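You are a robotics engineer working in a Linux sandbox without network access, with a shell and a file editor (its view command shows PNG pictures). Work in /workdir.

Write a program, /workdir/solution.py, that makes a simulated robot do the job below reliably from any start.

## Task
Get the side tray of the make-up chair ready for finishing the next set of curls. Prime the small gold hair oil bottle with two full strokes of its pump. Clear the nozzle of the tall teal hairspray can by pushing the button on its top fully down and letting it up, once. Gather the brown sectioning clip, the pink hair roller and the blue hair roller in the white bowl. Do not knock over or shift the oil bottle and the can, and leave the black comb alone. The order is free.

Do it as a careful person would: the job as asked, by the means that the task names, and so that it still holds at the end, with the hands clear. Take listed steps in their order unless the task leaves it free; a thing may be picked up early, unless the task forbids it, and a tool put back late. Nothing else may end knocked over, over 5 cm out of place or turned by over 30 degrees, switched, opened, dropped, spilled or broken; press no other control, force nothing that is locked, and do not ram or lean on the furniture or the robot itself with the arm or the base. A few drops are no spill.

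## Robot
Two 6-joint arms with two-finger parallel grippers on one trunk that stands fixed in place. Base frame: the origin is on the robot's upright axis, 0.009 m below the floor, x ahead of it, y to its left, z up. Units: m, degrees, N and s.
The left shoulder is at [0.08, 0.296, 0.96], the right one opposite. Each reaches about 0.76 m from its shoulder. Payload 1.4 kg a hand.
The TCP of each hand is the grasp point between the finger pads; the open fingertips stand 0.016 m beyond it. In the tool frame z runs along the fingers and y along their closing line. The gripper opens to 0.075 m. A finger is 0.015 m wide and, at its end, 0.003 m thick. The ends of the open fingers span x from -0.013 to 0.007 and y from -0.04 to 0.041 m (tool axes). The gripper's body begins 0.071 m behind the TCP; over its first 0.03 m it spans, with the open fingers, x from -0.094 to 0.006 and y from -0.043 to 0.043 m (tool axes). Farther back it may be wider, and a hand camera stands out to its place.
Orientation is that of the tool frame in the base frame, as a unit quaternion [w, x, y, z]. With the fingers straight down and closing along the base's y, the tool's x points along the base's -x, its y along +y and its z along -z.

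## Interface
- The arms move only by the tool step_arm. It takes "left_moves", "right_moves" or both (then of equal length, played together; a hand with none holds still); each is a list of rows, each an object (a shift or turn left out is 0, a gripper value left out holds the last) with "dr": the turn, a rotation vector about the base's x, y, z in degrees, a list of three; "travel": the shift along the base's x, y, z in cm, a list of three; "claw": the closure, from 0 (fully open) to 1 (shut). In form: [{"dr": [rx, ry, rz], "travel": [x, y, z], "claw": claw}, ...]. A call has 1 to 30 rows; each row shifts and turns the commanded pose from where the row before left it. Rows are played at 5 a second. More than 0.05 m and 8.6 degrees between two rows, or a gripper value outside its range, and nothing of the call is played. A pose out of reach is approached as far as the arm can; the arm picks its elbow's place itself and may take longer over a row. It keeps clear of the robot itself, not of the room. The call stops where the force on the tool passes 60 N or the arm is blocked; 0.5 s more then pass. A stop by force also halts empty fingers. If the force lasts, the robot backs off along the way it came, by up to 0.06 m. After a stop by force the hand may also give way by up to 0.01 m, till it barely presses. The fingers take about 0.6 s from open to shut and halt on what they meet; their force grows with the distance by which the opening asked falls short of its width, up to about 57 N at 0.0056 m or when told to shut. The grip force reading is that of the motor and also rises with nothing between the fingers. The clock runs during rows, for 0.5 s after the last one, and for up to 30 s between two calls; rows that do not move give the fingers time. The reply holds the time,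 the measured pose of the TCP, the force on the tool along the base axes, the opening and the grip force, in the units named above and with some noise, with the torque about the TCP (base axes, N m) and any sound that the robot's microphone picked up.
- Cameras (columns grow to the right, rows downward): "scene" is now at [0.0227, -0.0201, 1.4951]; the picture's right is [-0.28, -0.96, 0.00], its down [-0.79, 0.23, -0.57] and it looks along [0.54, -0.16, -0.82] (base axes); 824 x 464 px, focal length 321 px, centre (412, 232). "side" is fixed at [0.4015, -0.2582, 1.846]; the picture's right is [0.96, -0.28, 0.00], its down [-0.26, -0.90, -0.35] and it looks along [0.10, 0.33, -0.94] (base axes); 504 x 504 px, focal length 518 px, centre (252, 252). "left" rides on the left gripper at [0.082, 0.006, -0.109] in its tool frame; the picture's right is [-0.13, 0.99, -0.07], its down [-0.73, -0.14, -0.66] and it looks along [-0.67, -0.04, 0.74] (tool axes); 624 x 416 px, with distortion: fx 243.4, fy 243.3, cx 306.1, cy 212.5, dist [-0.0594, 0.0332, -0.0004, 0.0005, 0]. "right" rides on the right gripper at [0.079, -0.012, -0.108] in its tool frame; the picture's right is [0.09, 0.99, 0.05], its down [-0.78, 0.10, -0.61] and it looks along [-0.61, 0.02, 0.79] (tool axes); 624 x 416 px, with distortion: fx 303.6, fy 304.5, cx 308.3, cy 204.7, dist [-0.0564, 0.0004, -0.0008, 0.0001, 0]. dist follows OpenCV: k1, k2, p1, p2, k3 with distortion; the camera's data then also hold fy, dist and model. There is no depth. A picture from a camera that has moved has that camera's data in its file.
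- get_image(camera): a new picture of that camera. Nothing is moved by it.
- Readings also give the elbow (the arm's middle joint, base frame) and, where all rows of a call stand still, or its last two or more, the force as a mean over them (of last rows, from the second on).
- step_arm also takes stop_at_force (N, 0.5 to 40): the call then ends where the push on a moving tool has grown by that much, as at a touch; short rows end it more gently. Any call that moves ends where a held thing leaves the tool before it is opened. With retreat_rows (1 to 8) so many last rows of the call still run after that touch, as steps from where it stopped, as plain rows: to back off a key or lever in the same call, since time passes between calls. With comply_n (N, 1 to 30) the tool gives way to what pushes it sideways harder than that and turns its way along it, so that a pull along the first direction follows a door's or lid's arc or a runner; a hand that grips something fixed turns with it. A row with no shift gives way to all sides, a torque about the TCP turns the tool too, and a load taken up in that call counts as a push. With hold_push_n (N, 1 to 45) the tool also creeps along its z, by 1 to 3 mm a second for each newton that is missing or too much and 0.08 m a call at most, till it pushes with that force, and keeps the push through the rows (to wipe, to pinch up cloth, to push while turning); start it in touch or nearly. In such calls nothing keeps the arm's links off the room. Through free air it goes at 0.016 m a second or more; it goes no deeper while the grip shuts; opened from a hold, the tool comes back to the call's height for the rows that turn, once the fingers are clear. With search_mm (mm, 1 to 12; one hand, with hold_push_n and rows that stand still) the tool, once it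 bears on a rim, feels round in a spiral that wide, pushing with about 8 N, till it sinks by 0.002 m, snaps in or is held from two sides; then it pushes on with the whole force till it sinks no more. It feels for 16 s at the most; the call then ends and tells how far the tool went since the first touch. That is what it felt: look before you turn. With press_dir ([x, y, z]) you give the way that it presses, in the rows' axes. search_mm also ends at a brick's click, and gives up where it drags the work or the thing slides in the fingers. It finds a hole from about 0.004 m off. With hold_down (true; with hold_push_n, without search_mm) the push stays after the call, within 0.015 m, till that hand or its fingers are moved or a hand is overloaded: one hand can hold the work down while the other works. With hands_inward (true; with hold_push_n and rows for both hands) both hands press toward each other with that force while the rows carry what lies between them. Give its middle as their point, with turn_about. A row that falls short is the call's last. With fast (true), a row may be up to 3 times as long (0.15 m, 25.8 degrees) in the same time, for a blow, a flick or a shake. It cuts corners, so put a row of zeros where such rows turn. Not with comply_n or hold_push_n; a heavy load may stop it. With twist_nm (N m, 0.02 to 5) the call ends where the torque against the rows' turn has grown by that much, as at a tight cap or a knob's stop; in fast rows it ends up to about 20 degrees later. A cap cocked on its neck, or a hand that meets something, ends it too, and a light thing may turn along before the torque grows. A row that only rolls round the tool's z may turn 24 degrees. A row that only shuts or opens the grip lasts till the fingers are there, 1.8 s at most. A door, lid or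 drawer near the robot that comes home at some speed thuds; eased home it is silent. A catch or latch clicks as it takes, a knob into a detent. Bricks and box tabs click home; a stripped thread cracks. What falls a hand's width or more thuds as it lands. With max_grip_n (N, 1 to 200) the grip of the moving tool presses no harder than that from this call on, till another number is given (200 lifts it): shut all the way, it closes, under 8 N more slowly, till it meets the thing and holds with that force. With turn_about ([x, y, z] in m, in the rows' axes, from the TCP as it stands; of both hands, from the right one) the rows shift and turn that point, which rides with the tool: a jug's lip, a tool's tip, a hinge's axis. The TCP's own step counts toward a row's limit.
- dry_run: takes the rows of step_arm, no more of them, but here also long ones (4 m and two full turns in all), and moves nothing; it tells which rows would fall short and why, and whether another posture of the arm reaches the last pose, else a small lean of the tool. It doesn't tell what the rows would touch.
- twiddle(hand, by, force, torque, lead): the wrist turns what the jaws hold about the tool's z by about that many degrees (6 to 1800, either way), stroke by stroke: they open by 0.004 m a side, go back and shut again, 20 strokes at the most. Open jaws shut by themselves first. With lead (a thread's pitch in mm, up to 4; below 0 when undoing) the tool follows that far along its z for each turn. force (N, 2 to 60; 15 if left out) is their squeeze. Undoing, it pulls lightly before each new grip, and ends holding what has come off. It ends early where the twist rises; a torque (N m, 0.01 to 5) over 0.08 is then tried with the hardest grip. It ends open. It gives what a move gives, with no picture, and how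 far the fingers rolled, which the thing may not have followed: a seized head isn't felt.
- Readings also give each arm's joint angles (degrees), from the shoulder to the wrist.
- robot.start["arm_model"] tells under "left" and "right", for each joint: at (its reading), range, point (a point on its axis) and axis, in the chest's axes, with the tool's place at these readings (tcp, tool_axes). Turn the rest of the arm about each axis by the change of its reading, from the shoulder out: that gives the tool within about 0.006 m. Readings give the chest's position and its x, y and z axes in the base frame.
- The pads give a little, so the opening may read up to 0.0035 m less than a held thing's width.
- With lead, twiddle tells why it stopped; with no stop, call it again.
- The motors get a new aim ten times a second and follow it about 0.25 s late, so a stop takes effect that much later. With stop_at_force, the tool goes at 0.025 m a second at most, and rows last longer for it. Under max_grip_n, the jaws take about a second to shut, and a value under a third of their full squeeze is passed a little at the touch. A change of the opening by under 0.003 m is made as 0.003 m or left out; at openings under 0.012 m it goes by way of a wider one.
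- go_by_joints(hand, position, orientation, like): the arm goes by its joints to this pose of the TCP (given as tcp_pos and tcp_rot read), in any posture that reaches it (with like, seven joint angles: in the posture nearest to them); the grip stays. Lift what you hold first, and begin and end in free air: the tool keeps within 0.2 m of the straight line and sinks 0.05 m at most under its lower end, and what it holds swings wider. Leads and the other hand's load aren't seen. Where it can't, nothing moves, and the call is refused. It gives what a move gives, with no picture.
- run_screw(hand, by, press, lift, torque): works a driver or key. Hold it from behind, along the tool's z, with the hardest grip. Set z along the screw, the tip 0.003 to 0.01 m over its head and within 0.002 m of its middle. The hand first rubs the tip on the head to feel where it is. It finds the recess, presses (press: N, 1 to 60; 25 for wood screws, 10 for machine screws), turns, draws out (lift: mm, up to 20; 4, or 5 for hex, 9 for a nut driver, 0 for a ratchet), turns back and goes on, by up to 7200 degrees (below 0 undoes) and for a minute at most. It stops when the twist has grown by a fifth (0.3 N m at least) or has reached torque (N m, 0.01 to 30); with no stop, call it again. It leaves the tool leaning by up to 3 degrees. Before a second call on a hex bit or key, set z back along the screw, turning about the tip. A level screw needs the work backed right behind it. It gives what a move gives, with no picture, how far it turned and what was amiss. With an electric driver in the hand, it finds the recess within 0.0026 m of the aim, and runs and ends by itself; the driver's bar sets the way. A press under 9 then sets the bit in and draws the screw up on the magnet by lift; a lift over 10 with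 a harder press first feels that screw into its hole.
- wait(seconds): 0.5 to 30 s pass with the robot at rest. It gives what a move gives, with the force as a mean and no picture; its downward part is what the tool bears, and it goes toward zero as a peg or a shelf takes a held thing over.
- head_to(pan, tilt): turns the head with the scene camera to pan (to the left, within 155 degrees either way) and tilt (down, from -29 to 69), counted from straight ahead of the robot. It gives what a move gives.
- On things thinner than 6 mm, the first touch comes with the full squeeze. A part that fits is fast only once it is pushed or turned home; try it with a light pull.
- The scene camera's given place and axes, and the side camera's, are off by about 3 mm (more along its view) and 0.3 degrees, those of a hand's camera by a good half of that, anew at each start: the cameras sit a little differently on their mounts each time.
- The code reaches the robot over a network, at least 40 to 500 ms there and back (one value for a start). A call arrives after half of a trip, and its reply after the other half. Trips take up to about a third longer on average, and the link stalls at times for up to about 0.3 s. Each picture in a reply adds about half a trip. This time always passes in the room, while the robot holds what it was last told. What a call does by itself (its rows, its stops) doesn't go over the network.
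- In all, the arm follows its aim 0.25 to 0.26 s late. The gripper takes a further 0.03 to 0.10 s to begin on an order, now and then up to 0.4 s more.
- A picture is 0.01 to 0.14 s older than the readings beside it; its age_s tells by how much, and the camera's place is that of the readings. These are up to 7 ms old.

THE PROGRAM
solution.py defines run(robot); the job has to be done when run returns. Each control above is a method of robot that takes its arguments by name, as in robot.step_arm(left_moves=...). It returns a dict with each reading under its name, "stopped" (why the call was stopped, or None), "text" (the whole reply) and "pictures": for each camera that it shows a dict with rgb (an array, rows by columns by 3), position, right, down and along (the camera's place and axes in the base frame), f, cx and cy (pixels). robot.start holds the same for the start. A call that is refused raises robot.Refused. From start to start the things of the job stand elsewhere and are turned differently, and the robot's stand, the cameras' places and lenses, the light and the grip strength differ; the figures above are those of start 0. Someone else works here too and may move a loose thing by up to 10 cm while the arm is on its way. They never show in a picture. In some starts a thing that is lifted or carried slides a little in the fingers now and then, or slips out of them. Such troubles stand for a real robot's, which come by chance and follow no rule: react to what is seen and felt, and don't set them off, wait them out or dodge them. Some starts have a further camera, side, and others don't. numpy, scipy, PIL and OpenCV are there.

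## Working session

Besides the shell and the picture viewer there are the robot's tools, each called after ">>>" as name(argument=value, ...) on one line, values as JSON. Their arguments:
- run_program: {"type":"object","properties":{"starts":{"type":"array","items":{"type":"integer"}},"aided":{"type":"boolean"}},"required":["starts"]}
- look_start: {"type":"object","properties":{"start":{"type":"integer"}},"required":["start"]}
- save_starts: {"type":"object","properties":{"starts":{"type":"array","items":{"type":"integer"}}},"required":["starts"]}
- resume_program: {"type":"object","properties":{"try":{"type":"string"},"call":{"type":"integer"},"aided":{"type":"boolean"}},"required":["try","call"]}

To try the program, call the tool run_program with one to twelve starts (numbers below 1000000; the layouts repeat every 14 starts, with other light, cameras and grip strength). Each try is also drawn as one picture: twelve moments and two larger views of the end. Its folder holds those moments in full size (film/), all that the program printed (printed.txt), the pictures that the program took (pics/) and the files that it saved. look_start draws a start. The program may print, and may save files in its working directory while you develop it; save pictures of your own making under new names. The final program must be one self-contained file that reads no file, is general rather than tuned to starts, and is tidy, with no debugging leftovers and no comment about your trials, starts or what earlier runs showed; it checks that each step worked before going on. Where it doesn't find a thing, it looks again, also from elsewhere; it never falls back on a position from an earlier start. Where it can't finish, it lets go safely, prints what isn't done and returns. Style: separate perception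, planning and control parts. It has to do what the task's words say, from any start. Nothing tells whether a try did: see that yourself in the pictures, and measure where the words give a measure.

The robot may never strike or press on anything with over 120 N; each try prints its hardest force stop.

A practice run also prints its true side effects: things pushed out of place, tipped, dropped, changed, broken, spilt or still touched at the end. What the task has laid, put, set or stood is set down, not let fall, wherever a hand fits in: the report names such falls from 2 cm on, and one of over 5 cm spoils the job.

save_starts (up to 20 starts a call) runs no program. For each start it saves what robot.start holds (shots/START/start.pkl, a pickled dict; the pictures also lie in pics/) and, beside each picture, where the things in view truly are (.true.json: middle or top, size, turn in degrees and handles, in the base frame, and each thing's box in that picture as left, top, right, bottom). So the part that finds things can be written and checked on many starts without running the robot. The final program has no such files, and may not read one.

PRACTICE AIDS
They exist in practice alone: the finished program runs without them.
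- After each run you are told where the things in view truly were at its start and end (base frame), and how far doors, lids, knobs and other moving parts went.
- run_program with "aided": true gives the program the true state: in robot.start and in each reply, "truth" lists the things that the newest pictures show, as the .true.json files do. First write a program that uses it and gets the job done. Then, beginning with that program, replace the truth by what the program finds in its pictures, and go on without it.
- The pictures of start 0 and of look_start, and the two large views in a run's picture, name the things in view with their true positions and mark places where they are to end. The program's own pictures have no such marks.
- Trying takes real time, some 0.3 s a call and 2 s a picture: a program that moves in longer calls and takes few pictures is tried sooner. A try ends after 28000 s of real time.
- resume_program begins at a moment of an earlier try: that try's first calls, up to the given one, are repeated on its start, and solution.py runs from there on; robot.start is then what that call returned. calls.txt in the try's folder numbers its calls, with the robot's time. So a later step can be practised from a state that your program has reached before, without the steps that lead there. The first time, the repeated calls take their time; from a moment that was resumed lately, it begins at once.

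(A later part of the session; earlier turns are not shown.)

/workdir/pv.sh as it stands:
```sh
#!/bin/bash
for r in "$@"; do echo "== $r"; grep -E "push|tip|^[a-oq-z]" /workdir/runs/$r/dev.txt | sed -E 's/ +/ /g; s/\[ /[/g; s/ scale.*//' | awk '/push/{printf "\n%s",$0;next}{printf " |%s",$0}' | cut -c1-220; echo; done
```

```bash
cd /workdir && ls runs && cat mkexp.py e17.py trail.py moves.py common.py && ./pv.sh 019_start2 019_start0 019_start4
```

```text
002_start10
003_start10
006_start10
007_start10
008_start10
009_start10
010_start10
011_start10
012_start10
013_start10
014_start10
015_start0
015_start12
015_start2
015_start3
015_start4
015_start7
016_start0
017_start12
018_start12
019_start0
019_start2
019_start4
020_start0
import sys,pickle,glob
from fric import *
def state(run,call,side='right'):
    L=pickle.load(open(glob.glob(f'/workdir/runs/{run}/log.pkl')[0],'rb'))
    aims={i:(q+l)*DEG for i,s,d,l,q,F in data(run+'/') if s==side} if 0 else None
    cmd=rp(L[0][2],side);aims={}
    for i,(n,k,o) in enumerate(L):
        if n=='step_arm' and side+'_moves' in k:
            for row in k[side+'_moves']:
                cmd=Pose(cmd.position+np.array(row['travel'])/100,Rotation.from_rotvec(np.array(row.get('dr',[0,0,0]))*DEG).as_matrix()@cmd.rotation)
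        aims[i]=joints_at(side,cmd)
    return aims
def make(body,side='right',**consts):
    s=open('/workdir/sol.py').read()+'\nnp.set_printoptions(suppress=True,linewidth=220)\n'
    s+=f'SIDE={side!r}\n'
    for k,v in consts.items(): s+=f'{k}=np.array({np.array(v).tolist()!r})\n'
    s+='''
def mk(robot):
    a=Arm.__new__(Arm);a.robot,a.side,a.reply,a.aim,a.trim,a.held=robot,SIDE,robot.start,AIM,np.zeros(6),None
    return a
def show(a,tag=''):
    T={t['name']:t for t in a.reply.get('truth',[])};q=a.joints
    tip=pose_at(SIDE,q-a.flex).to_base(np.array([[.007,0,.018]]))[0]
    b=T.get('hair oil bottle',{});p=T.get('oil pump',{})
    print(tag,'%.1f'%a.reply['clock'],'q',(q/DEG).round(2)[1:4],'lag',((a.aim-q)/DEG).round(2)[1:4],'r,z %.1f %.1f'%(norm((tip-ARM_BASES[SIDE])[:2])*1000,tip[2]*1000),a.reply.get(SIDE+'_mean force') or a.reply[SIDE+'_contact_force'],p.get('now'),b.get('centre'),b.get('tilt'))
'''+body
    open('/workdir/solution.py','w').write(s)
from mkexp import *
aims=state('019_start0',26)
make('''
def run(robot):
    a=mk(robot)
    per=(AIM-PREV)/7.1
    for F in np.arange(23,32,.7):
        try: a.play([AIM+(F-21.3)*per],still=6)
        except Trouble as t:
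            print(F,t);break
        P,Q=pose_at(SIDE,a.aim),pose_at(SIDE,a.joints)
        show(a,'%.1f pos %.3f rot %.1f'%(F,norm(P.position-Q.position),norm(rotation_vector(P.rotation@Q.rotation.T))/DEG))
    for i in range(2): a.play([a.aim-np.eye(6)[1]*3*DEG]);show(a,'up')
    print((a.aim-a.joints)/DEG)
    q=a.joints-np.eye(6)[1]*1*DEG;P=pose_at(SIDE,q);x,y,z,w=Rotation.from_matrix(P.rotation).as_quat()
    print(robot.dry_run(right_moves=[{'travel':[0,0,0]}])['text'][:400])
    a.reply=robot.go_by_joints(hand=SIDE,position=P.position.tolist(),orientation=[w,x,y,z]);a.aim=q;show(a,'gbj');print(a.reply['stopped'],a.reply['text'][-300:])
    a.play([q]);print((a.aim-a.joints)/DEG)
    for s in (1,-1):
        a.play([q+s*1.5*DEG,q+s*3*DEG,q+s*1.5*DEG,q]);print((a.aim-a.joints)/DEG)
''',AIM=aims[26],PREV=aims[24])
from fric import *
def rd(o,s):
    j=(np.delete(o[f"{s}_joint angles"],2)-(0,0,0,0,90,0))*DEG
    return j*((-1,1,1,1,-1,-1) if s=='left' else 1)
for r in sys.argv[1:]:
    L=pickle.load(open(f'runs/{r}/log.pkl','rb'));cmd={s:rp(L[0][2],s) for s in ('left','right')};prev=dict(cmd)
    for i,(n,k,o) in enumerate(L):
        if n!='step_arm': continue
        for s in cmd:
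            if s+'_moves' not in k: continue
            tr=[]
            for row in k[s+'_moves']:
                cmd[s]=Pose(cmd[s].position+np.array(row['travel'])/100,Rotation.from_rotvec(np.array(row.get('dr',[0,0,0]))*DEG).as_matrix()@cmd[s].rotation);tr.append(norm(cmd[s].position-prev[s].position))
            P=rp(o,s);e=norm(P.position-cmd[s].position)
            if o['stopped']:
                print(r,i,'STOP',o['stopped'][:60],(np.array(tr)*1000).round(),'aim',(joints_at(s,cmd[s])/DEG).round(),'q',(rd(o,s)/DEG).round(1),'was',(joints_at(s,prev[s])/DEG).round(1),'moved',((P.position-prev[s].position)*1000).round(),o.get('sound'));cmd[s]=P
            elif e>.18: print(r,i,'%.3f %.1f'%(e,norm(rotation_vector(P.rotation@cmd[s].rotation.T))/DEG))
            prev[s]=P
import sys,glob,pickle,numpy as np
for r in sys.argv[1:]:
    L=pickle.load(open(glob.glob(f'/workdir/runs/{r}*/log.pkl')[0],'rb'));last={}
    print(r)
    for i,(n,k,o) in enumerate(L):
        for t in o.get('truth',[]):
            if t['name'] in('brown clip jaw',): continue
            c=np.array(t['centre'])
            if t['name'] in ('oil pump','teal hairspray button'): c[2]=0
            if t['name'] in last and np.abs(c-last[t['name']][1]).max()>.0015: 
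                if np.abs(c-last[t['name']][1]).max()<.03 or 'roller' not in t['name'] and 'clip' not in t['name']: print('  ',last[t['name']][0],i,t['name'],((c-last[t['name']][1])*1000).round(),t.get('tilt'),t.get('yaw'))
                last[t['name']]=(i,c)
            elif t['name'] not in last: last[t['name']]=(i,c)
            else: last[t['name']]=(i,last[t['name']][1])
import pickle,json,glob,cv2,numpy as np
def load(s):
    d=pickle.load(open(f'/workdir/shots/{s}/start.pkl','rb'))
    T={}
    for f in glob.glob(f'/workdir/shots/{s}/pics/*.true.json'):
        for t in json.load(open(f))['things']: T[t['name']]=t
    return d,T
def proj(p,X):
    X=np.atleast_2d(np.array(X,float))-np.array(p['position'])
    x=X@np.array(p['right']);y=X@np.array(p['down']);z=X@np.array(p['along'])
    x=x/z;y=y/z
    if p.get('dist') is not None:
        k1,k2,p1,p2,k3=p['dist'];r=x*x+y*y;g=1+k1*r+k2*r*r+k3*r**3
        x,y=x*g+2*p1*x*y+p2*(r+2*x*x),y*g+p1*(r+2*y*y)+2*p2*x*y
    return np.stack([p['f']*x+p['cx'],p.get('fy',p['f'])*y+p['cy']],-1)
def grid(ims,n):
    ims=list(ims)
    while len(ims)%n: ims.append(np.zeros_like(ims[0]))
    return np.vstack([np.hstack(ims[i:i+n]) for i in range(0,len(ims),n)])
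def crop(im,c,w,h,k):
    M=np.array([[k,0,-k*(c[0]-w/2)],[0,k,-k*(c[1]-h/2)]],float)
    return cv2.warpAffine(im,M,(int(w*k),int(h*k)),flags=cv2.INTER_CUBIC)
def trayframe(T):
    b=np.array(T['tint bowl']['centre']);c=np.array(T['teal hairspray button']['centre']);m=np.array(T['medium hair roller']['centre'])
    o=np.array(T['hair oil bottle']['centre'])
    a=np.arctan2(*((c+o)/2-m)[1::-1])-np.radians(5.5)
    R=np.array([[np.cos(a),-np.sin(a),0],[np.sin(a),np.cos(a),0],[0,0,1]])
    return np.array([b[0],b[1],T['tint bowl']['foot_top_z'][0]]),R
def rect(p,O,R,z,ur,vr,res):
    u,v=np.meshgrid(np.arange(*ur,res),np.arange(vr[1],vr[0],-res))
    X=O+np.stack([u.ravel(),v.ravel(),np.full(u.size,z)],-1)@R.T
    m=proj(p,X).reshape(*u.shape,2).astype(np.float32)
    return cv2.remap(p['rgb'][:,:,::-1],m[...,0],m[...,1],cv2.INTER_CUBIC)
def pics(run):
    L=pickle.load(open(glob.glob(f'/workdir/runs/{run}*/log.pkl')[0],'rb'));out=[];last={}
    for n,k,o in L:
        if not isinstance(o,dict): continue
        last={**last,**o}
        for c,p in o.get('pictures',{}).items(): out.append((c,p,dict(last)))
    return out
def tr(o): return {t['name']:t for t in o['truth']}
def circ(c,r,n=48):
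    a=np.linspace(0,2*np.pi,n);return np.array(c)+np.stack([r*np.cos(a),r*np.sin(a),0*a],-1)
def draw(im,p,X,col=(0,255,0),k=1):
    X=np.array(X)
    if ((X-p['position'])@p['along']).min()<.01: return
    q=proj(p,X)
    if abs(q).max()>3000: return
    cv2.polylines(im,[np.round(((q+.5)*k-.5)*16).astype(np.int32)],False,col,1,cv2.LINE_AA,4)
def traytrue(T):
    O,R=trayframe(T);a=.036
    return O+R@[-.0017,.0275,0],R@np.array([[np.cos(a),-np.sin(a),0],[np.sin(a),np.cos(a),0],[0,0,1]])
import os
def allshots(): return sorted(int(x) for x in os.listdir('/workdir/shots'))
def cliptrue(T):
    c=T['sectioning clip'];a=np.radians(c['yaw'])
    return (np.array(c['centre'])+T['brown clip jaw']['centre'])/2,a
== 019_start2
 | tip [1.7 -0.6 1. ] | tip [-1.7 -3.2 14.4] | tip [-4.1 -0.4 0.8]
 #29 push 0.0/22.3 F [0.82, 0.57, 2.23] lag [0. 0.7 1. 0.2 -0. -0. ] [(-0.0, [0.705, -0.056, 0.909])] | tip [-2.2 1.3 1. ]
 #31 push 7.4/22.3 F [1.3, 1.12, 9.4] lag [-0. 4.1 2.9 7.5 -3.1 2. ] [(-0.0, [0.706, -0.056, 0.909])] | tip [-2.2 0.6 0.4]
 #33 push 14.8/22.3 F [-2.35, -1.29, 16.67] lag [-0. 7.8 4.8 14.7 -5.8 3.8] [(0.0008, [0.706, -0.056, 0.909])] | tip [-2.7 0.7 -0.8]
 #38 push 0.0/22.3 F [4.38, 2.82, -1.21] lag [0. -1.2 -0.8 -2.7 1. -0.8] [(-0.0, [0.704, -0.057, 0.909])] |work: stopped in row 11 (right hand): the arm was blocked (hand on something outside); the commanded pose is now 
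 #69 push 0.0/23.1 F [-9.57, -6.14, 3.68] lag [0.1 0.8 1.9 -1.5 0.5 -0.6] [(-0.0, [0.707, -0.057, 0.91])] | tip [-2.7 0.3 1. ]
 #71 push 5.8/23.1 F [1.75, 1.6, 9.45] lag [0.1 2. 5.6 3.5 -2.5 1.5] [(-0.0, [0.711, -0.055, 0.91])] | tip [-2.2 0.8 0.3]
 #73 push 11.6/23.1 F [-3.99, -2.32, 15.48] lag [0.1 3.4 10.2 6.9 -4.8 3. ] [(0.0002, [0.716, -0.054, 0.91])] | tip [-1.1 1.1 0.8]
 #75 push 17.4/23.1 F [-1.3, -1.01, 20.05] lag [0.2 2.4 18.8 9.1 -7.2 4.8] [(0.0022, [0.724, -0.054, 0.908])] | tip [4.6 4.3 -0.8] |work: stopped in row 3 (right hand): the arm was blocked (hand on something outside); th
 #130 push 0.0/25.8 F [-10.17, -1.69, 3.33] lag [0.1 2. -5.2 8.2 0.7 -1.4] [(-0.0, [0.682, -0.061, 0.909])] | tip [-2.2 2.7 0.9]
 #132 push 6.4/25.8 F [-5.26, -0.88, 10.37] lag [0.1 4.8 -1.8 14.7 2.9 -3.3] [(-0.0, [0.682, -0.06, 0.909])] | tip [-3.1 2.6 0.6]
 #134 push 12.9/25.8 F [-4.65, -1.49, 16.89] lag [0. 7. 0.9 20. 5.2 -5.2] [(0.0009, [0.682, -0.06, 0.909])] | tip [-2.6 2.3 -0.8]
 #136 push 19.3/25.8 F [-1.6, -1.19, 22.38] lag [-0. 9. 3.8 25. 6.7 -6.7] [(0.003, [0.685, -0.06, 0.906])] | tip [-2.4 2.3 -3.2] |work: row 1 steps farther than a row can; nothing moved | tip [-1.4 -1.6 8.3] | tip [-1.3 
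 #196 push 0.0/25.1 F [-3.78, -0.62, 2.26] lag [0. -1.1 4.8 -3.9 -0.5 0.8] [(-0.0, [0.701, -0.054, 0.909])] | tip [-1.8 -2.7 -17.8]
 #198 push 6.3/25.1 F [-5.88, -0.34, 6.45] lag [-0.1 1.1 6.2 -0. 2.3 -0.6] [(-0.0, [0.701, -0.054, 0.909])] | tip [-3.3 -1.3 -21.9]
 #200 push 12.5/25.1 F [-0.33, -0.15, 12.4] lag [0. 2.6 10.5 4.6 5.9 -2. ] [(-0.0, [0.702, -0.054, 0.909])] | tip [-4. -1.3 -22. ]
 #205 push 0.0/25.1 F [-1.45, -0.36, -0.99] lag [-0.1 -3.2 6.7 -5.2 -0.6 0.9] [(-0.0, [0.704, -0.053, 0.909])] | tip [-2.9 0.3 6.8] |work: row 1 steps farther than a row can; nothing moved | tip [-2.9 -1. 2.1] | tip [-2.
 #249 push 0.0/24.3 F [-8.18, -1.51, 1.53] lag [0. 0.2 1.8 -2.1 -0.6 0.2] [(-0.0, [0.704, -0.053, 0.909])] | tip [-3.3 0.5 -10.9]
 #251 push 6.1/24.3 F [1.08, 0.2, 5.69] lag [0.1 1.8 3.8 2. 1.9 -0.6] [(-0.0, [0.704, -0.054, 0.909])] | tip [-4.3 1.3 -22.1]
 #253 push 12.1/24.3 F [0.13, 0.47, 11.72] lag [0. 4.9 5.1 8.5 5.1 -2.6] [(-0.0, [0.704, -0.053, 0.909])] | tip [-4.3 1.4 -22.1]
 #261 push 0.0/24.3 F [-1.65, -0.06, -2.46] lag [0.1 -1.6 1.4 -1.8 -1. 0.5] [(-0.0, [0.704, -0.053, 0.909])] | tip [1.4 2.8 -1.1] | tip [-1.8 1.5 12.7] | tip [-2. -0.7 5. ] |work: row 1 steps farther than a row can; noth
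 #405 push 0.0/16.3 F [-11.31, -4.53, -0.52] lag [0.2 -0.2 2.7 -1.9 -0.2 -0.4] [(-0.0, [0.73, 0.006, 1.015])] | tip [0.6 -1.3 -1.2]
 #407 push 4.1/16.3 F [-8.57, -3.02, 2.99] lag [0. 0.6 6. 2.1 0.2 -0.9] [(0.0004, [0.732, 0.007, 1.015])] | tip [2. -1.8 -2.4]
 #409 push 8.2/16.3 F [-0.1, 0.2, 8.53] lag [-0. 1.6 9.2 6.7 0.6 -2.2] [(0.003, [0.734, 0.008, 1.013])] | tip [3.3 -2.9 -5.7]
 #414 push 0.0/16.3 F [6.65, 2.74, 0.01] lag [0. -2.5 3.3 -2.9 -0.3 -0.3] [(-0.0, [0.73, 0.006, 1.015])] |work: the fingers are off the middle of the hairspray button

== 019_start0
 | tip [-4. -2.7 9.1] | tip [-1.9 -0.9 0.7]
 #19 push 0.0/28.3 F [-10.57, -0.84, 1.61] lag [-0. 0.7 0.7 0.2 0.3 -0.3] [(-0.0, [0.679, -0.104, 0.917])] | tip [-1.8 -1.4 0.9]
 #21 push 7.1/28.3 F [-1.55, 0.06, 7.91] lag [0.1 3.7 2.3 5.3 4. -1.6] [(0.0025, [0.679, -0.103, 0.915])] | tip [-1.8 -1.5 -1.8]
 #23 push 14.2/28.3 F [-2.21, -0.41, 15.12] lag [-0.1 6.7 4.1 9. 7.8 -3.5] [(0.007, [0.68, -0.103, 0.91])] | tip [-2.1 -1.2 -6.9]
 #25 push 21.3/28.3 F [-1.82, -0.11, 21.99] lag [0. 10.2 5.2 14.7 11.7 -5.3] [(0.007, [0.68, -0.103, 0.91])] | tip [-2. -1.3 -7.4]
 #30 push 0.0/28.3 F [10.44, 0.08, -1.56] lag [0. -0.7 -2.7 -2.1 -1.8 1.1] [(-0.0, [0.668, -0.102, 0.917])] |work: stopped in row 10 (right hand): the arm was blocked (hand on something outside); the commanded pose is no
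 #111 push 0.0/28.0 F [-9.29, 0.04, 3.51] lag [0.1 0.4 0.3 -1.3 -0.5 0.4] [(-0.0, [0.686, -0.126, 0.917])] | tip [-3.8 0.5 -0.2]
 #113 push 7.0/28.0 F [-2.0, -0.32, 10.44] lag [0. 1.9 5.2 2.5 3.5 -1.9] [(0.0048, [0.689, -0.126, 0.913])] | tip [-3.6 0.4 -5.5]
 #115 push 14.0/28.0 F [-3.9, -0.24, 17.43] lag [0. 2.9 11.1 5.4 7.9 -3.7] [(0.007, [0.695, -0.126, 0.91])] | tip [-3.5 0.1 -7.7]
 #117 push 21.0/28.0 F [-2.03, -0.13, 23.71] lag [-0.1 1.5 21.8 6.5 11.7 -5.4] [(0.007, [0.705, -0.125, 0.91])] | tip [-2.8 -0.1 -8. ] |work: row 1 steps farther than a row can; nothing moved | tip [-4.8 1.6 10.3] | tip 
 #153 push 0.0/37.2 F [-4.7, 0.2, 3.01] lag [-0.1 0.8 0.8 0.6 -1. 1.4] [(-0.0, [0.464, 0.015, 0.917])] | tip [-1.9 0.5 0.1]
 #155 push 6.2/37.2 F [-5.45, -0.04, 7.94] lag [-0. 2.9 1.2 1.5 -5.5 2.3] [(0.0019, [0.465, 0.015, 0.916])] | tip [-1.4 0.7 -2.2]
 #157 push 12.4/37.2 F [-1.02, 1.18, 13.32] lag [0.1 4.1 2.9 1.7 -11.2 3.6] [(0.007, [0.465, 0.014, 0.91])] | tip [-0.9 1.1 -7.6]
 #159 push 18.6/37.2 F [-1.98, 0.95, 20.6] lag [-0.1 6.7 3.3 3.1 -16.8 5. ] [(0.007, [0.466, 0.014, 0.91])] | tip [-1.1 1. -7.8]
 #161 push 24.8/37.2 F [-2.72, 0.49, 27.03] lag [-0.2 8.3 4.9 2.8 -22.3 5.9] [(0.007, [0.466, 0.014, 0.91])] | tip [-1.2 0.9 -8.2]
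 #163 push 31.0/37.2 F [-0.96, 0.04, 31.72] lag [0. 10.1 5.9 4.2 -27.8 7.1] [(0.007, [0.466, 0.014, 0.91])] | tip [-1.1 1.6 -8.3]
 #169 push 0.0/37.2 F [-1.84, -0.6, -2.13] lag [-0. -2.2 -0.7 -1.6 3.8 -1.9] [(-0.0, [0.462, 0.02, 0.917])] |work: stopped in row 5 (left hand): the arm was blocked (hand on something outside); the commanded pose is now 

== 019_start4
 | tip [-6.5 -1.5 8.6] | tip [-3.5 0.5 10.5] | tip [-2.4 0.8 0.4]
 #20 push 0.0/37.4 F [-4.26, 3.96, 3.05] lag [0. 1.6 -0.3 1. 1.3 -0.6] [(0.0016, [0.536, -0.392, 0.909])] | tip [-1.9 1. -0.9]
 #22 push 6.2/37.4 F [-2.8, 3.43, 8.66] lag [0.1 2.9 1.6 0.2 5.8 -1.3] [(0.007, [0.536, -0.392, 0.904])] | tip [-2.7 0.9 -6.9]
 #24 push 12.5/37.4 F [-0.84, -0.39, 15.9] lag [0.1 5.1 2.6 1. 12.3 -3. ] [(0.007, [0.536, -0.391, 0.904])] | tip [-2.5 0.9 -7.3]
 #26 push 18.7/37.4 F [-1.35, 0.94, 22.21] lag [0.1 7.3 3.4 1.5 17.7 -4.5] [(0.007, [0.536, -0.391, 0.904])] | tip [-2.6 1. -7.7]
 #28 push 24.9/37.4 F [0.29, 0.14, 27.89] lag [0.1 8.7 4.9 0.8 23.3 -6. ] [(0.007, [0.536, -0.391, 0.904])] | tip [-2.6 0.8 -8. ]
 #33 push 0.0/37.4 F [3.21, -3.71, -1.16] lag [-0.1 -1.3 -1.3 1.3 -0.7 0.2] [(-0.0, [0.533, -0.397, 0.794])] |work: stopped in row 7 (right hand): the arm was blocked; the commanded pose is now the measured one |work: th
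 #328 push 0.0/20.4 F [-5.25, 1.53, 2.25] lag [0.1 0.3 -0.9 2.6 0.1 -0. ] [(0.0021, [0.573, -0.334, 1.015])] | tip [-1.2 0.6 -2.8]
 #330 push 4.0/20.4 F [-1.64, 0.5, 7.14] lag [0.1 0.8 1.2 7.4 1.1 -0.9] [(0.003, [0.577, -0.333, 1.014])] | tip [-0.1 0.2 -4.1]
 #332 push 8.0/20.4 F [-1.27, 0.17, 10.69] lag [0. 2. 2.3 12.7 1.9 -2. ] [(0.003, [0.581, -0.334, 1.014])] | tip [1. -0.1 -4.9]
 #334 push 12.0/20.4 F [-2.89, 0.92, 13.72] lag [0.1 3.2 3.5 17.9 2.7 -3.2] [(0.003, [0.585, -0.334, 1.015])] | tip [3.4 -2.1 -4.5]
 #336 push 16.0/20.4 F [-2.02, 0.61, 17.83] lag [0. 4.3 4.8 22.1 3.5 -4.1] [(0.003, [0.59, -0.335, 1.015])] | tip [4.8 -2.5 -5.1]
 #342 push 0.0/20.4 F [2.6, -0.47, -0.5] lag [0.2 -1.5 -1.1 1.6 0.2 -0. ] [(-0.0, [0.571, -0.333, 1.017])] |work: the fingers are off the middle of the hairspray button | tip [1. -4.4 12.6] | tip [-1.6 -0.2 9.7] | tip [0
 #367 push 0.0/20.9 F [-2.23, 0.67, 3.43] lag [0. 0.1 -1. 3. 0. 0.1] [(0.0014, [0.573, -0.333, 1.015])] | tip [-1.4 0.3 -2.4]
 #369 push 4.0/20.9 F [-2.7, 0.87, 6.78] lag [0. 0.8 0.9 7.1 1.1 -1.2] [(0.003, [0.576, -0.333, 1.014])] | tip [-0.6 0.1 -4.4]
 #371 push 8.0/20.9 F [-2.52, 0.43, 9.41] lag [0. 1.9 2.3 12.2 1.9 -2. ] [(0.003, [0.58, -0.334, 1.014])] | tip [1.7 -1.4 -4.1]
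 #373 push 12.0/20.9 F [-2.1, 0.15, 13.59] lag [-0. 3.3 3.5 17.2 3. -3.1] [(0.003, [0.584, -0.334, 1.014])] | tip [3.1 -2.1 -3.9]
 #375 push 16.0/20.9 F [-2.14, -0.06, 17.3] lag [-0.1 4.4 5. 21.3 3.6 -4. ] [(0.003, [0.589, -0.336, 1.015])] | tip [3.8 -2. -4.5]
 #377 push 20.0/20.9 F [-1.41, 0.09, 22.12] lag [0.1 5.9 6.1 25.6 4.7 -4.9] [(0.003, [0.591, -0.336, 1.015])] | tip [5.4 -3. -4.8]
 #383 push 0.0/20.9 F [3.48, -0.58, -2.02] lag [0.1 -1.7 -1.2 1.9 0.2 0. ] [(-0.0, [0.571, -0.333, 1.017])] |work: the fingers are off the middle of the hairspray button | tip [-0.7 -3.1 9.2] | tip [0.5 -0.8 0.4] | tip [
 #411 push 0.0/20.9 F [-2.71, 0.91, 3.04] lag [0.1 0.2 -1. 2.9 -0. 0. ] [(0.0012, [0.572, -0.334, 1.015])] | tip [-2.1 0.8 -1.7]
 #413 push 4.0/20.9 F [-0.99, 0.07, 6.6] lag [-0. 1.1 0.8 6.7 1.1 -1. ] [(0.003, [0.573, -0.333, 1.014])] | tip [-1.5 0.7 -4.3]
 #415 push 8.0/20.9 F [-3.09, 0.81, 10.14] lag [0.1 2.2 2.1 12.1 2.1 -2.1] [(0.003, [0.576, -0.333, 1.014])] | tip [-0.8 0.6 -4.8]
 #417 push 12.0/20.9 F [-1.85, 0.18, 14.37] lag [-0. 3.5 3.3 17.1 2.8 -3.2] [(0.003, [0.579, -0.334, 1.014])] | tip [1.1 -0.4 -3.9]
 #419 push 16.0/20.9 F [-3.09, -0.02, 17.66] lag [-0.1 4.5 4.6 21.4 3.8 -4.2] [(0.003, [0.582, -0.334, 1.014])] | tip [1.1 -0.5 -5.2]
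 #421 push 20.0/20.9 F [-1.56, -0.07, 22.77] lag [0.1 5.6 6. 26.9 4.6 -5.2] [(0.003, [0.587, -0.335, 1.015])] | tip [1.5 -0.9 -6.2]
 #423 push 27.1/20.9 F [-1.62, 1.53, 19.95] lag [0.1 5.1 5.8 24.7 4.7 -4.7] [(0.003, [0.587, -0.335, 1.015])]
 #428 push 0.0/20.9 F [2.5, -0.52, -1.49] lag [0.2 -1.3 -1.5 2. 0.3 -0.4] [(-0.0, [0.572, -0.333, 1.017])]
```

```bash
cd /workdir && cat exp/src_v1/40_control.py | sed -n '/^class Push/,$p'; sed -n '/def work/,/gathering/p' exp/src_v1/50_task.py; sed -n '/def press/,/def grasp/p' exp/src_v1/30_planning.py; cat t17.py t18.py
```

```text
class Push:
    """Pushes straight down with a chosen force on what lies just under the fingertips.

    The joints are springs, so each is aimed beyond its place in step with its lever. The hand
    then stays put, and the push has no sideways part that would tip a bottle.
    """

    LASTING_TRAIL = 37 * DEG    # trailing by more for longer than a moment counts as blocked
    ROW_TURN = 3.5 * DEG
    NOD = np.array([0, 0.35, 0, 0, 0, 0]) * DEG     # the shoulder alone moves the hand plumb

    def __init__(self, arm, contact):
        self.arm, self.rest, self.force = arm, arm.aim, 0.0
        arms = levers(arm.side, arm.joints + arm.eye.error[:6], contact)
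        self.per_newton = -arms[:, 2] / STIFFNESS * (1 + FLEX)
        ends = pose_at(arm.side, np.array([self.rest, self.rest + self.per_newton])).rotation
        self.turn_per_newton = norm(rotation_vector(ends[1] @ ends[0].T))
        self.most_lasting = self.LASTING_TRAIL * (1 + FLEX) / self.turn_per_newton

    def touch_down(self, gap):
        """Lowers the hand over about this gap, till it rests on something."""
        arm = self.arm
        level = arm.pose.position[2] - gap
        for _ in range(16):
            before = arm.pose.position[2]
            arm.play([arm.aim + self.NOD])
            height, trail = arm.pose.position[2], (arm.aim - arm.joints)[1]
            if height < level - 0.007:
                break
            if before - height < 0.001 and trail > (1.0 if height < level + 0.003 else 2.0) * DEG:
                self.rest = arm.aim
                return
        raise Trouble("the fingers met nothing")

    def ramp_to(self, force):
        rows = int(abs(force - self.force) * max(self.turn_per_newton / self.ROW_TURN, 0.5)) + 1
        forces, self.force = np.linspace(self.force, force, rows + 1)[1:], force
        self.arm.play(self.rest + np.outer(forces, self.per_newton))

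    def peak(self, force):
        """Rises toward a force for a moment and comes back to the present one."""
        step = min((force - self.force) / 2, 8.3 * DEG / self.turn_per_newton)
        forces = self.force + step * np.array([1, 2, 1, 0])
        self.arm.play(self.rest + np.outer(forces, self.per_newton))

    def lift_off(self, gap):
        arm = self.arm
        level = arm.pose.position[2] + gap
        for nods in (5, 2, 1, 1, 2, 2, 2):
            if arm.pose.position[2] < level:
                arm.play([arm.aim - nods * self.NOD])
        arm.trim = arm.aim - arm.joints


    def work(self, plunger):
        """Makes the strokes that a plunger still lacks."""
        arm, plan = self.approach(plunger.kind, lambda planner: planner.press(plunger))
        rotation = plan.target.rotation

        def over(thing, height):
            return Pose(plunger.top_of(thing) + height * UP - rotation @ plan.contact, rotation)

        arm.slide(over(self.scene.things[plunger.kind], 0.02))
        while len(self.strokes[plunger]) < plunger.strokes:
            self.line_up(arm, plunger.kind, lambda seen: over(seen, HOVER), 0.002)
            self.stroke(arm, plunger, plan.contact)
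        arm.lift(0.015)
        arm.slide(plan.lookout)

    def stroke(self, arm, plunger, contact):
        """Pushes harder step by step, watching the plunger, till it is down; then lets it up."""
        def gap(thing):
            offset = arm.pose.to_base(contact[None])[0] - plunger.top_of(thing)
            if norm(offset[:2]) > 0.006:
                raise Trouble(f"the fingers are off the middle of the {plunger.name}")
            return offset[2]

        push = Push(arm, contact)
        limit = min(plunger.most_force, push.most_lasting)
        push.touch_down(gap(self.scene.things[plunger.kind]))
        top, travels, full = gap(self.look_at(arm, plunger.kind)), [0.0, 0.0], False
        try:
            while push.force < limit and not full:
                push.ramp_to(min(push.force + plunger.force_step, limit))
                travels.append(top - gap(self.look_at(arm, plunger.kind)))
                full = travels[-2] > 0.8 * plunger.stroke and travels[-1] - travels[-2] < 0.001
            if not full:
                push.peak(push.force + 4 + 2500 * max(plunger.stroke - travels[-1], 0))
                full = travels[-1] > 0.5 * plunger.stroke
        finally:
            if max(travels) > 0.5 * plunger.stroke:
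                self.strokes[plunger].append(full)
            if norm(arm.aim - arm.joints) > 2 * DEG:
                push.ramp_to(0.0)
        push.lift_off(HOVER)

    # ---------------------------------------------------------------- gathering
    def press(self, plunger):
        """A pose with the shut fingers' lowest edge on the middle of a plunger."""
        top = plunger.top_of(self.scene.things[plunger.kind])
        ahead = bearing(top - ARM_BASES[self.side])
        veer, tilt, roll = combinations(np.arange(-45, 46, 15) * DEG, np.arange(15, 91, 2.5) * DEG,
                                        np.arange(-40, 41, 20) * DEG)
        rotation = tool_rotation(ahead + veer, tilt, roll)
        contact = xyz(0.007, 0.003 * np.sign(roll), 0.018)
        target = Pose(top - rotate(rotation, contact), rotation)
        lookout = target.shifted(0.03 * UP - 0.05 * np.sin(tilt)[:, None] * heading(ahead))
        dislike = 2 * np.abs(tilt - plunger.tilt) + (veer * np.sin(tilt)) ** 2 + np.abs(roll)
        stages = [(lookout, 0.022), (target.shifted(0.012 * UP + 0.003 * heading(ahead)), 0.012),
                  (target.shifted(-plunger.stroke * UP), 0.012)]
        costs = self.costs(dislike, stages, 0.0, ignored=[plunger.kind])
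        return self.best(costs, target, lookout, 0.0)._replace(contact=contact[costs.argmin()])

    def grasp(self, kind):
from t14 import *
import sol
def trail(side,q,c):
    pl,fr=chain(side,q);tip=pl[:,-1]+rotate(fr[:,-1],c);ax=rotate(fr,JOINT_AXES)
    lev=np.cross(ax,tip[:,None]-pl[:,:-1]);per=-lev[...,2]/STIFFNESS
    rot=norm((ax*per[...,None]).sum(1));F=39*DEG/rot
    pos=norm(pose_at(side,q+per*F[:,None]).position-pl[:,-1])
    return F,pos
for s in (2,0,12,1):
    d,T=load(s);job=Job(R_(d));job.scene=sc=truescene(T);top=PUMP.top_of(sc.things[BOTTLE])
    side=min(ARM_BASES,key=lambda k:norm(top-ARM_BASES[k]));P=Planner(sc,job.arms[side].eye,job.arms[side].joints,[])
    p=P.press(PUMP);q=P.eye.joints_for(p.target);print(s,side,'r %.3f'%norm((top-ARM_BASES[side])[:2]),'now',(q/DEG).round(),np.round(trail(side,q[None],p.contact[None]),3).ravel())
    ahead=bearing(top-ARM_BASES[side])
    veer,tilt,roll=combinations(np.arange(-90,91,10)*DEG,np.arange(15,91,1)*DEG,np.arange(-90,91,15)*DEG)
    R=tool_rotation(ahead+veer,tilt,roll);c=xyz(.007,.003*np.sign(roll),.018);q=joints_at(side,Pose(top-rotate(R,c),R));F,pos=trail(side,q,c)
    for el in (32,):
      for name,m in [(f't{t} r{r}',(tilt<=t*DEG+.001)&(abs(roll)<=r*DEG+.001)) for t in (70,80,86) for r in (0,30)]:
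        ok=np.flatnonzero(m&(q[:,2]>el*DEG)&(abs(q[:,3:5])<82*DEG).all(1)&(abs(q[:,5])<112*DEG));ok=ok[np.argsort(-F[ok])[:1500]]
        ok=ok[P.clearance(q[ok],0.,ignored=[BOTTLE])>.012];i=ok[0]
        print('   ',el,name,'F %.1f pos %.3f'%(F[i],pos[i]),'veer,tilt,roll',(np.array([veer[i],tilt[i],roll[i]])/DEG).round(),(q[i]/DEG).round())
from t14 import *
def trail(side,q,c):
    pl,fr=chain(side,q);tip=pl[:,-1]+rotate(fr[:,-1],c);ax=rotate(fr,JOINT_AXES)
    lev=np.cross(ax,tip[:,None]-pl[:,:-1]);per=-lev[...,2]/STIFFNESS
    rot=norm((ax*per[...,None]).sum(1));F=39*DEG/rot
    pos=norm(pose_at(side,q+per*F[:,None]).position-pl[:,-1])
    return F,pos
for s in range(14):
  d,T=load(s);job=Job(R_(d));job.scene=sc=truescene(T)
  for PL in (PUMP,BUTTON):
    top=PL.top_of(sc.things[PL.kind])
    side=min(ARM_BASES,key=lambda k:norm(top-ARM_BASES[k]));P=Planner(sc,job.arms[side].eye,job.arms[side].joints,[])
    ahead=bearing(top-ARM_BASES[side]);out=f'{s} {PL.name[:3]} {side[0]} r%.2f'%norm((top-ARM_BASES[side])[:2])
    veer,tilt,roll=combinations(np.arange(-90,91,5)*DEG,np.array([66,72])*DEG,np.array([-90,90])*DEG)
    R=tool_rotation(ahead+veer,tilt,roll);c=xyz(.0,.004*np.sign(roll),.014);q=joints_at(side,Pose(top-rotate(R,c),R));F,pos=trail(side,q,c)
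    for m in (tilt<1.2,tilt>1.2):
        ok=np.flatnonzero(m&(q[:,2]>30*DEG)&(q[:,2]<160*DEG)&(abs(q[:,3:5])<78*DEG).all(1)&(abs(q[:,5])<110*DEG));ok=ok[np.argsort(-F[ok])[:1500]]
        g=P.clearance(q[ok],0.,ignored=[PL.kind]) if len(ok) else np.array([]);ok=ok[g>.012];g=g[g>.012]
        if not len(ok): out+=' | none';continue
        i=ok[0];out+=' | F %.0f pos %.2f v%.0f r%.0f g%.0f '%(F[i],pos[i],veer[i]/DEG,roll[i]/DEG,g[0]*1000)+str((q[i]/DEG).round().astype(int).tolist())
    print(out)
```

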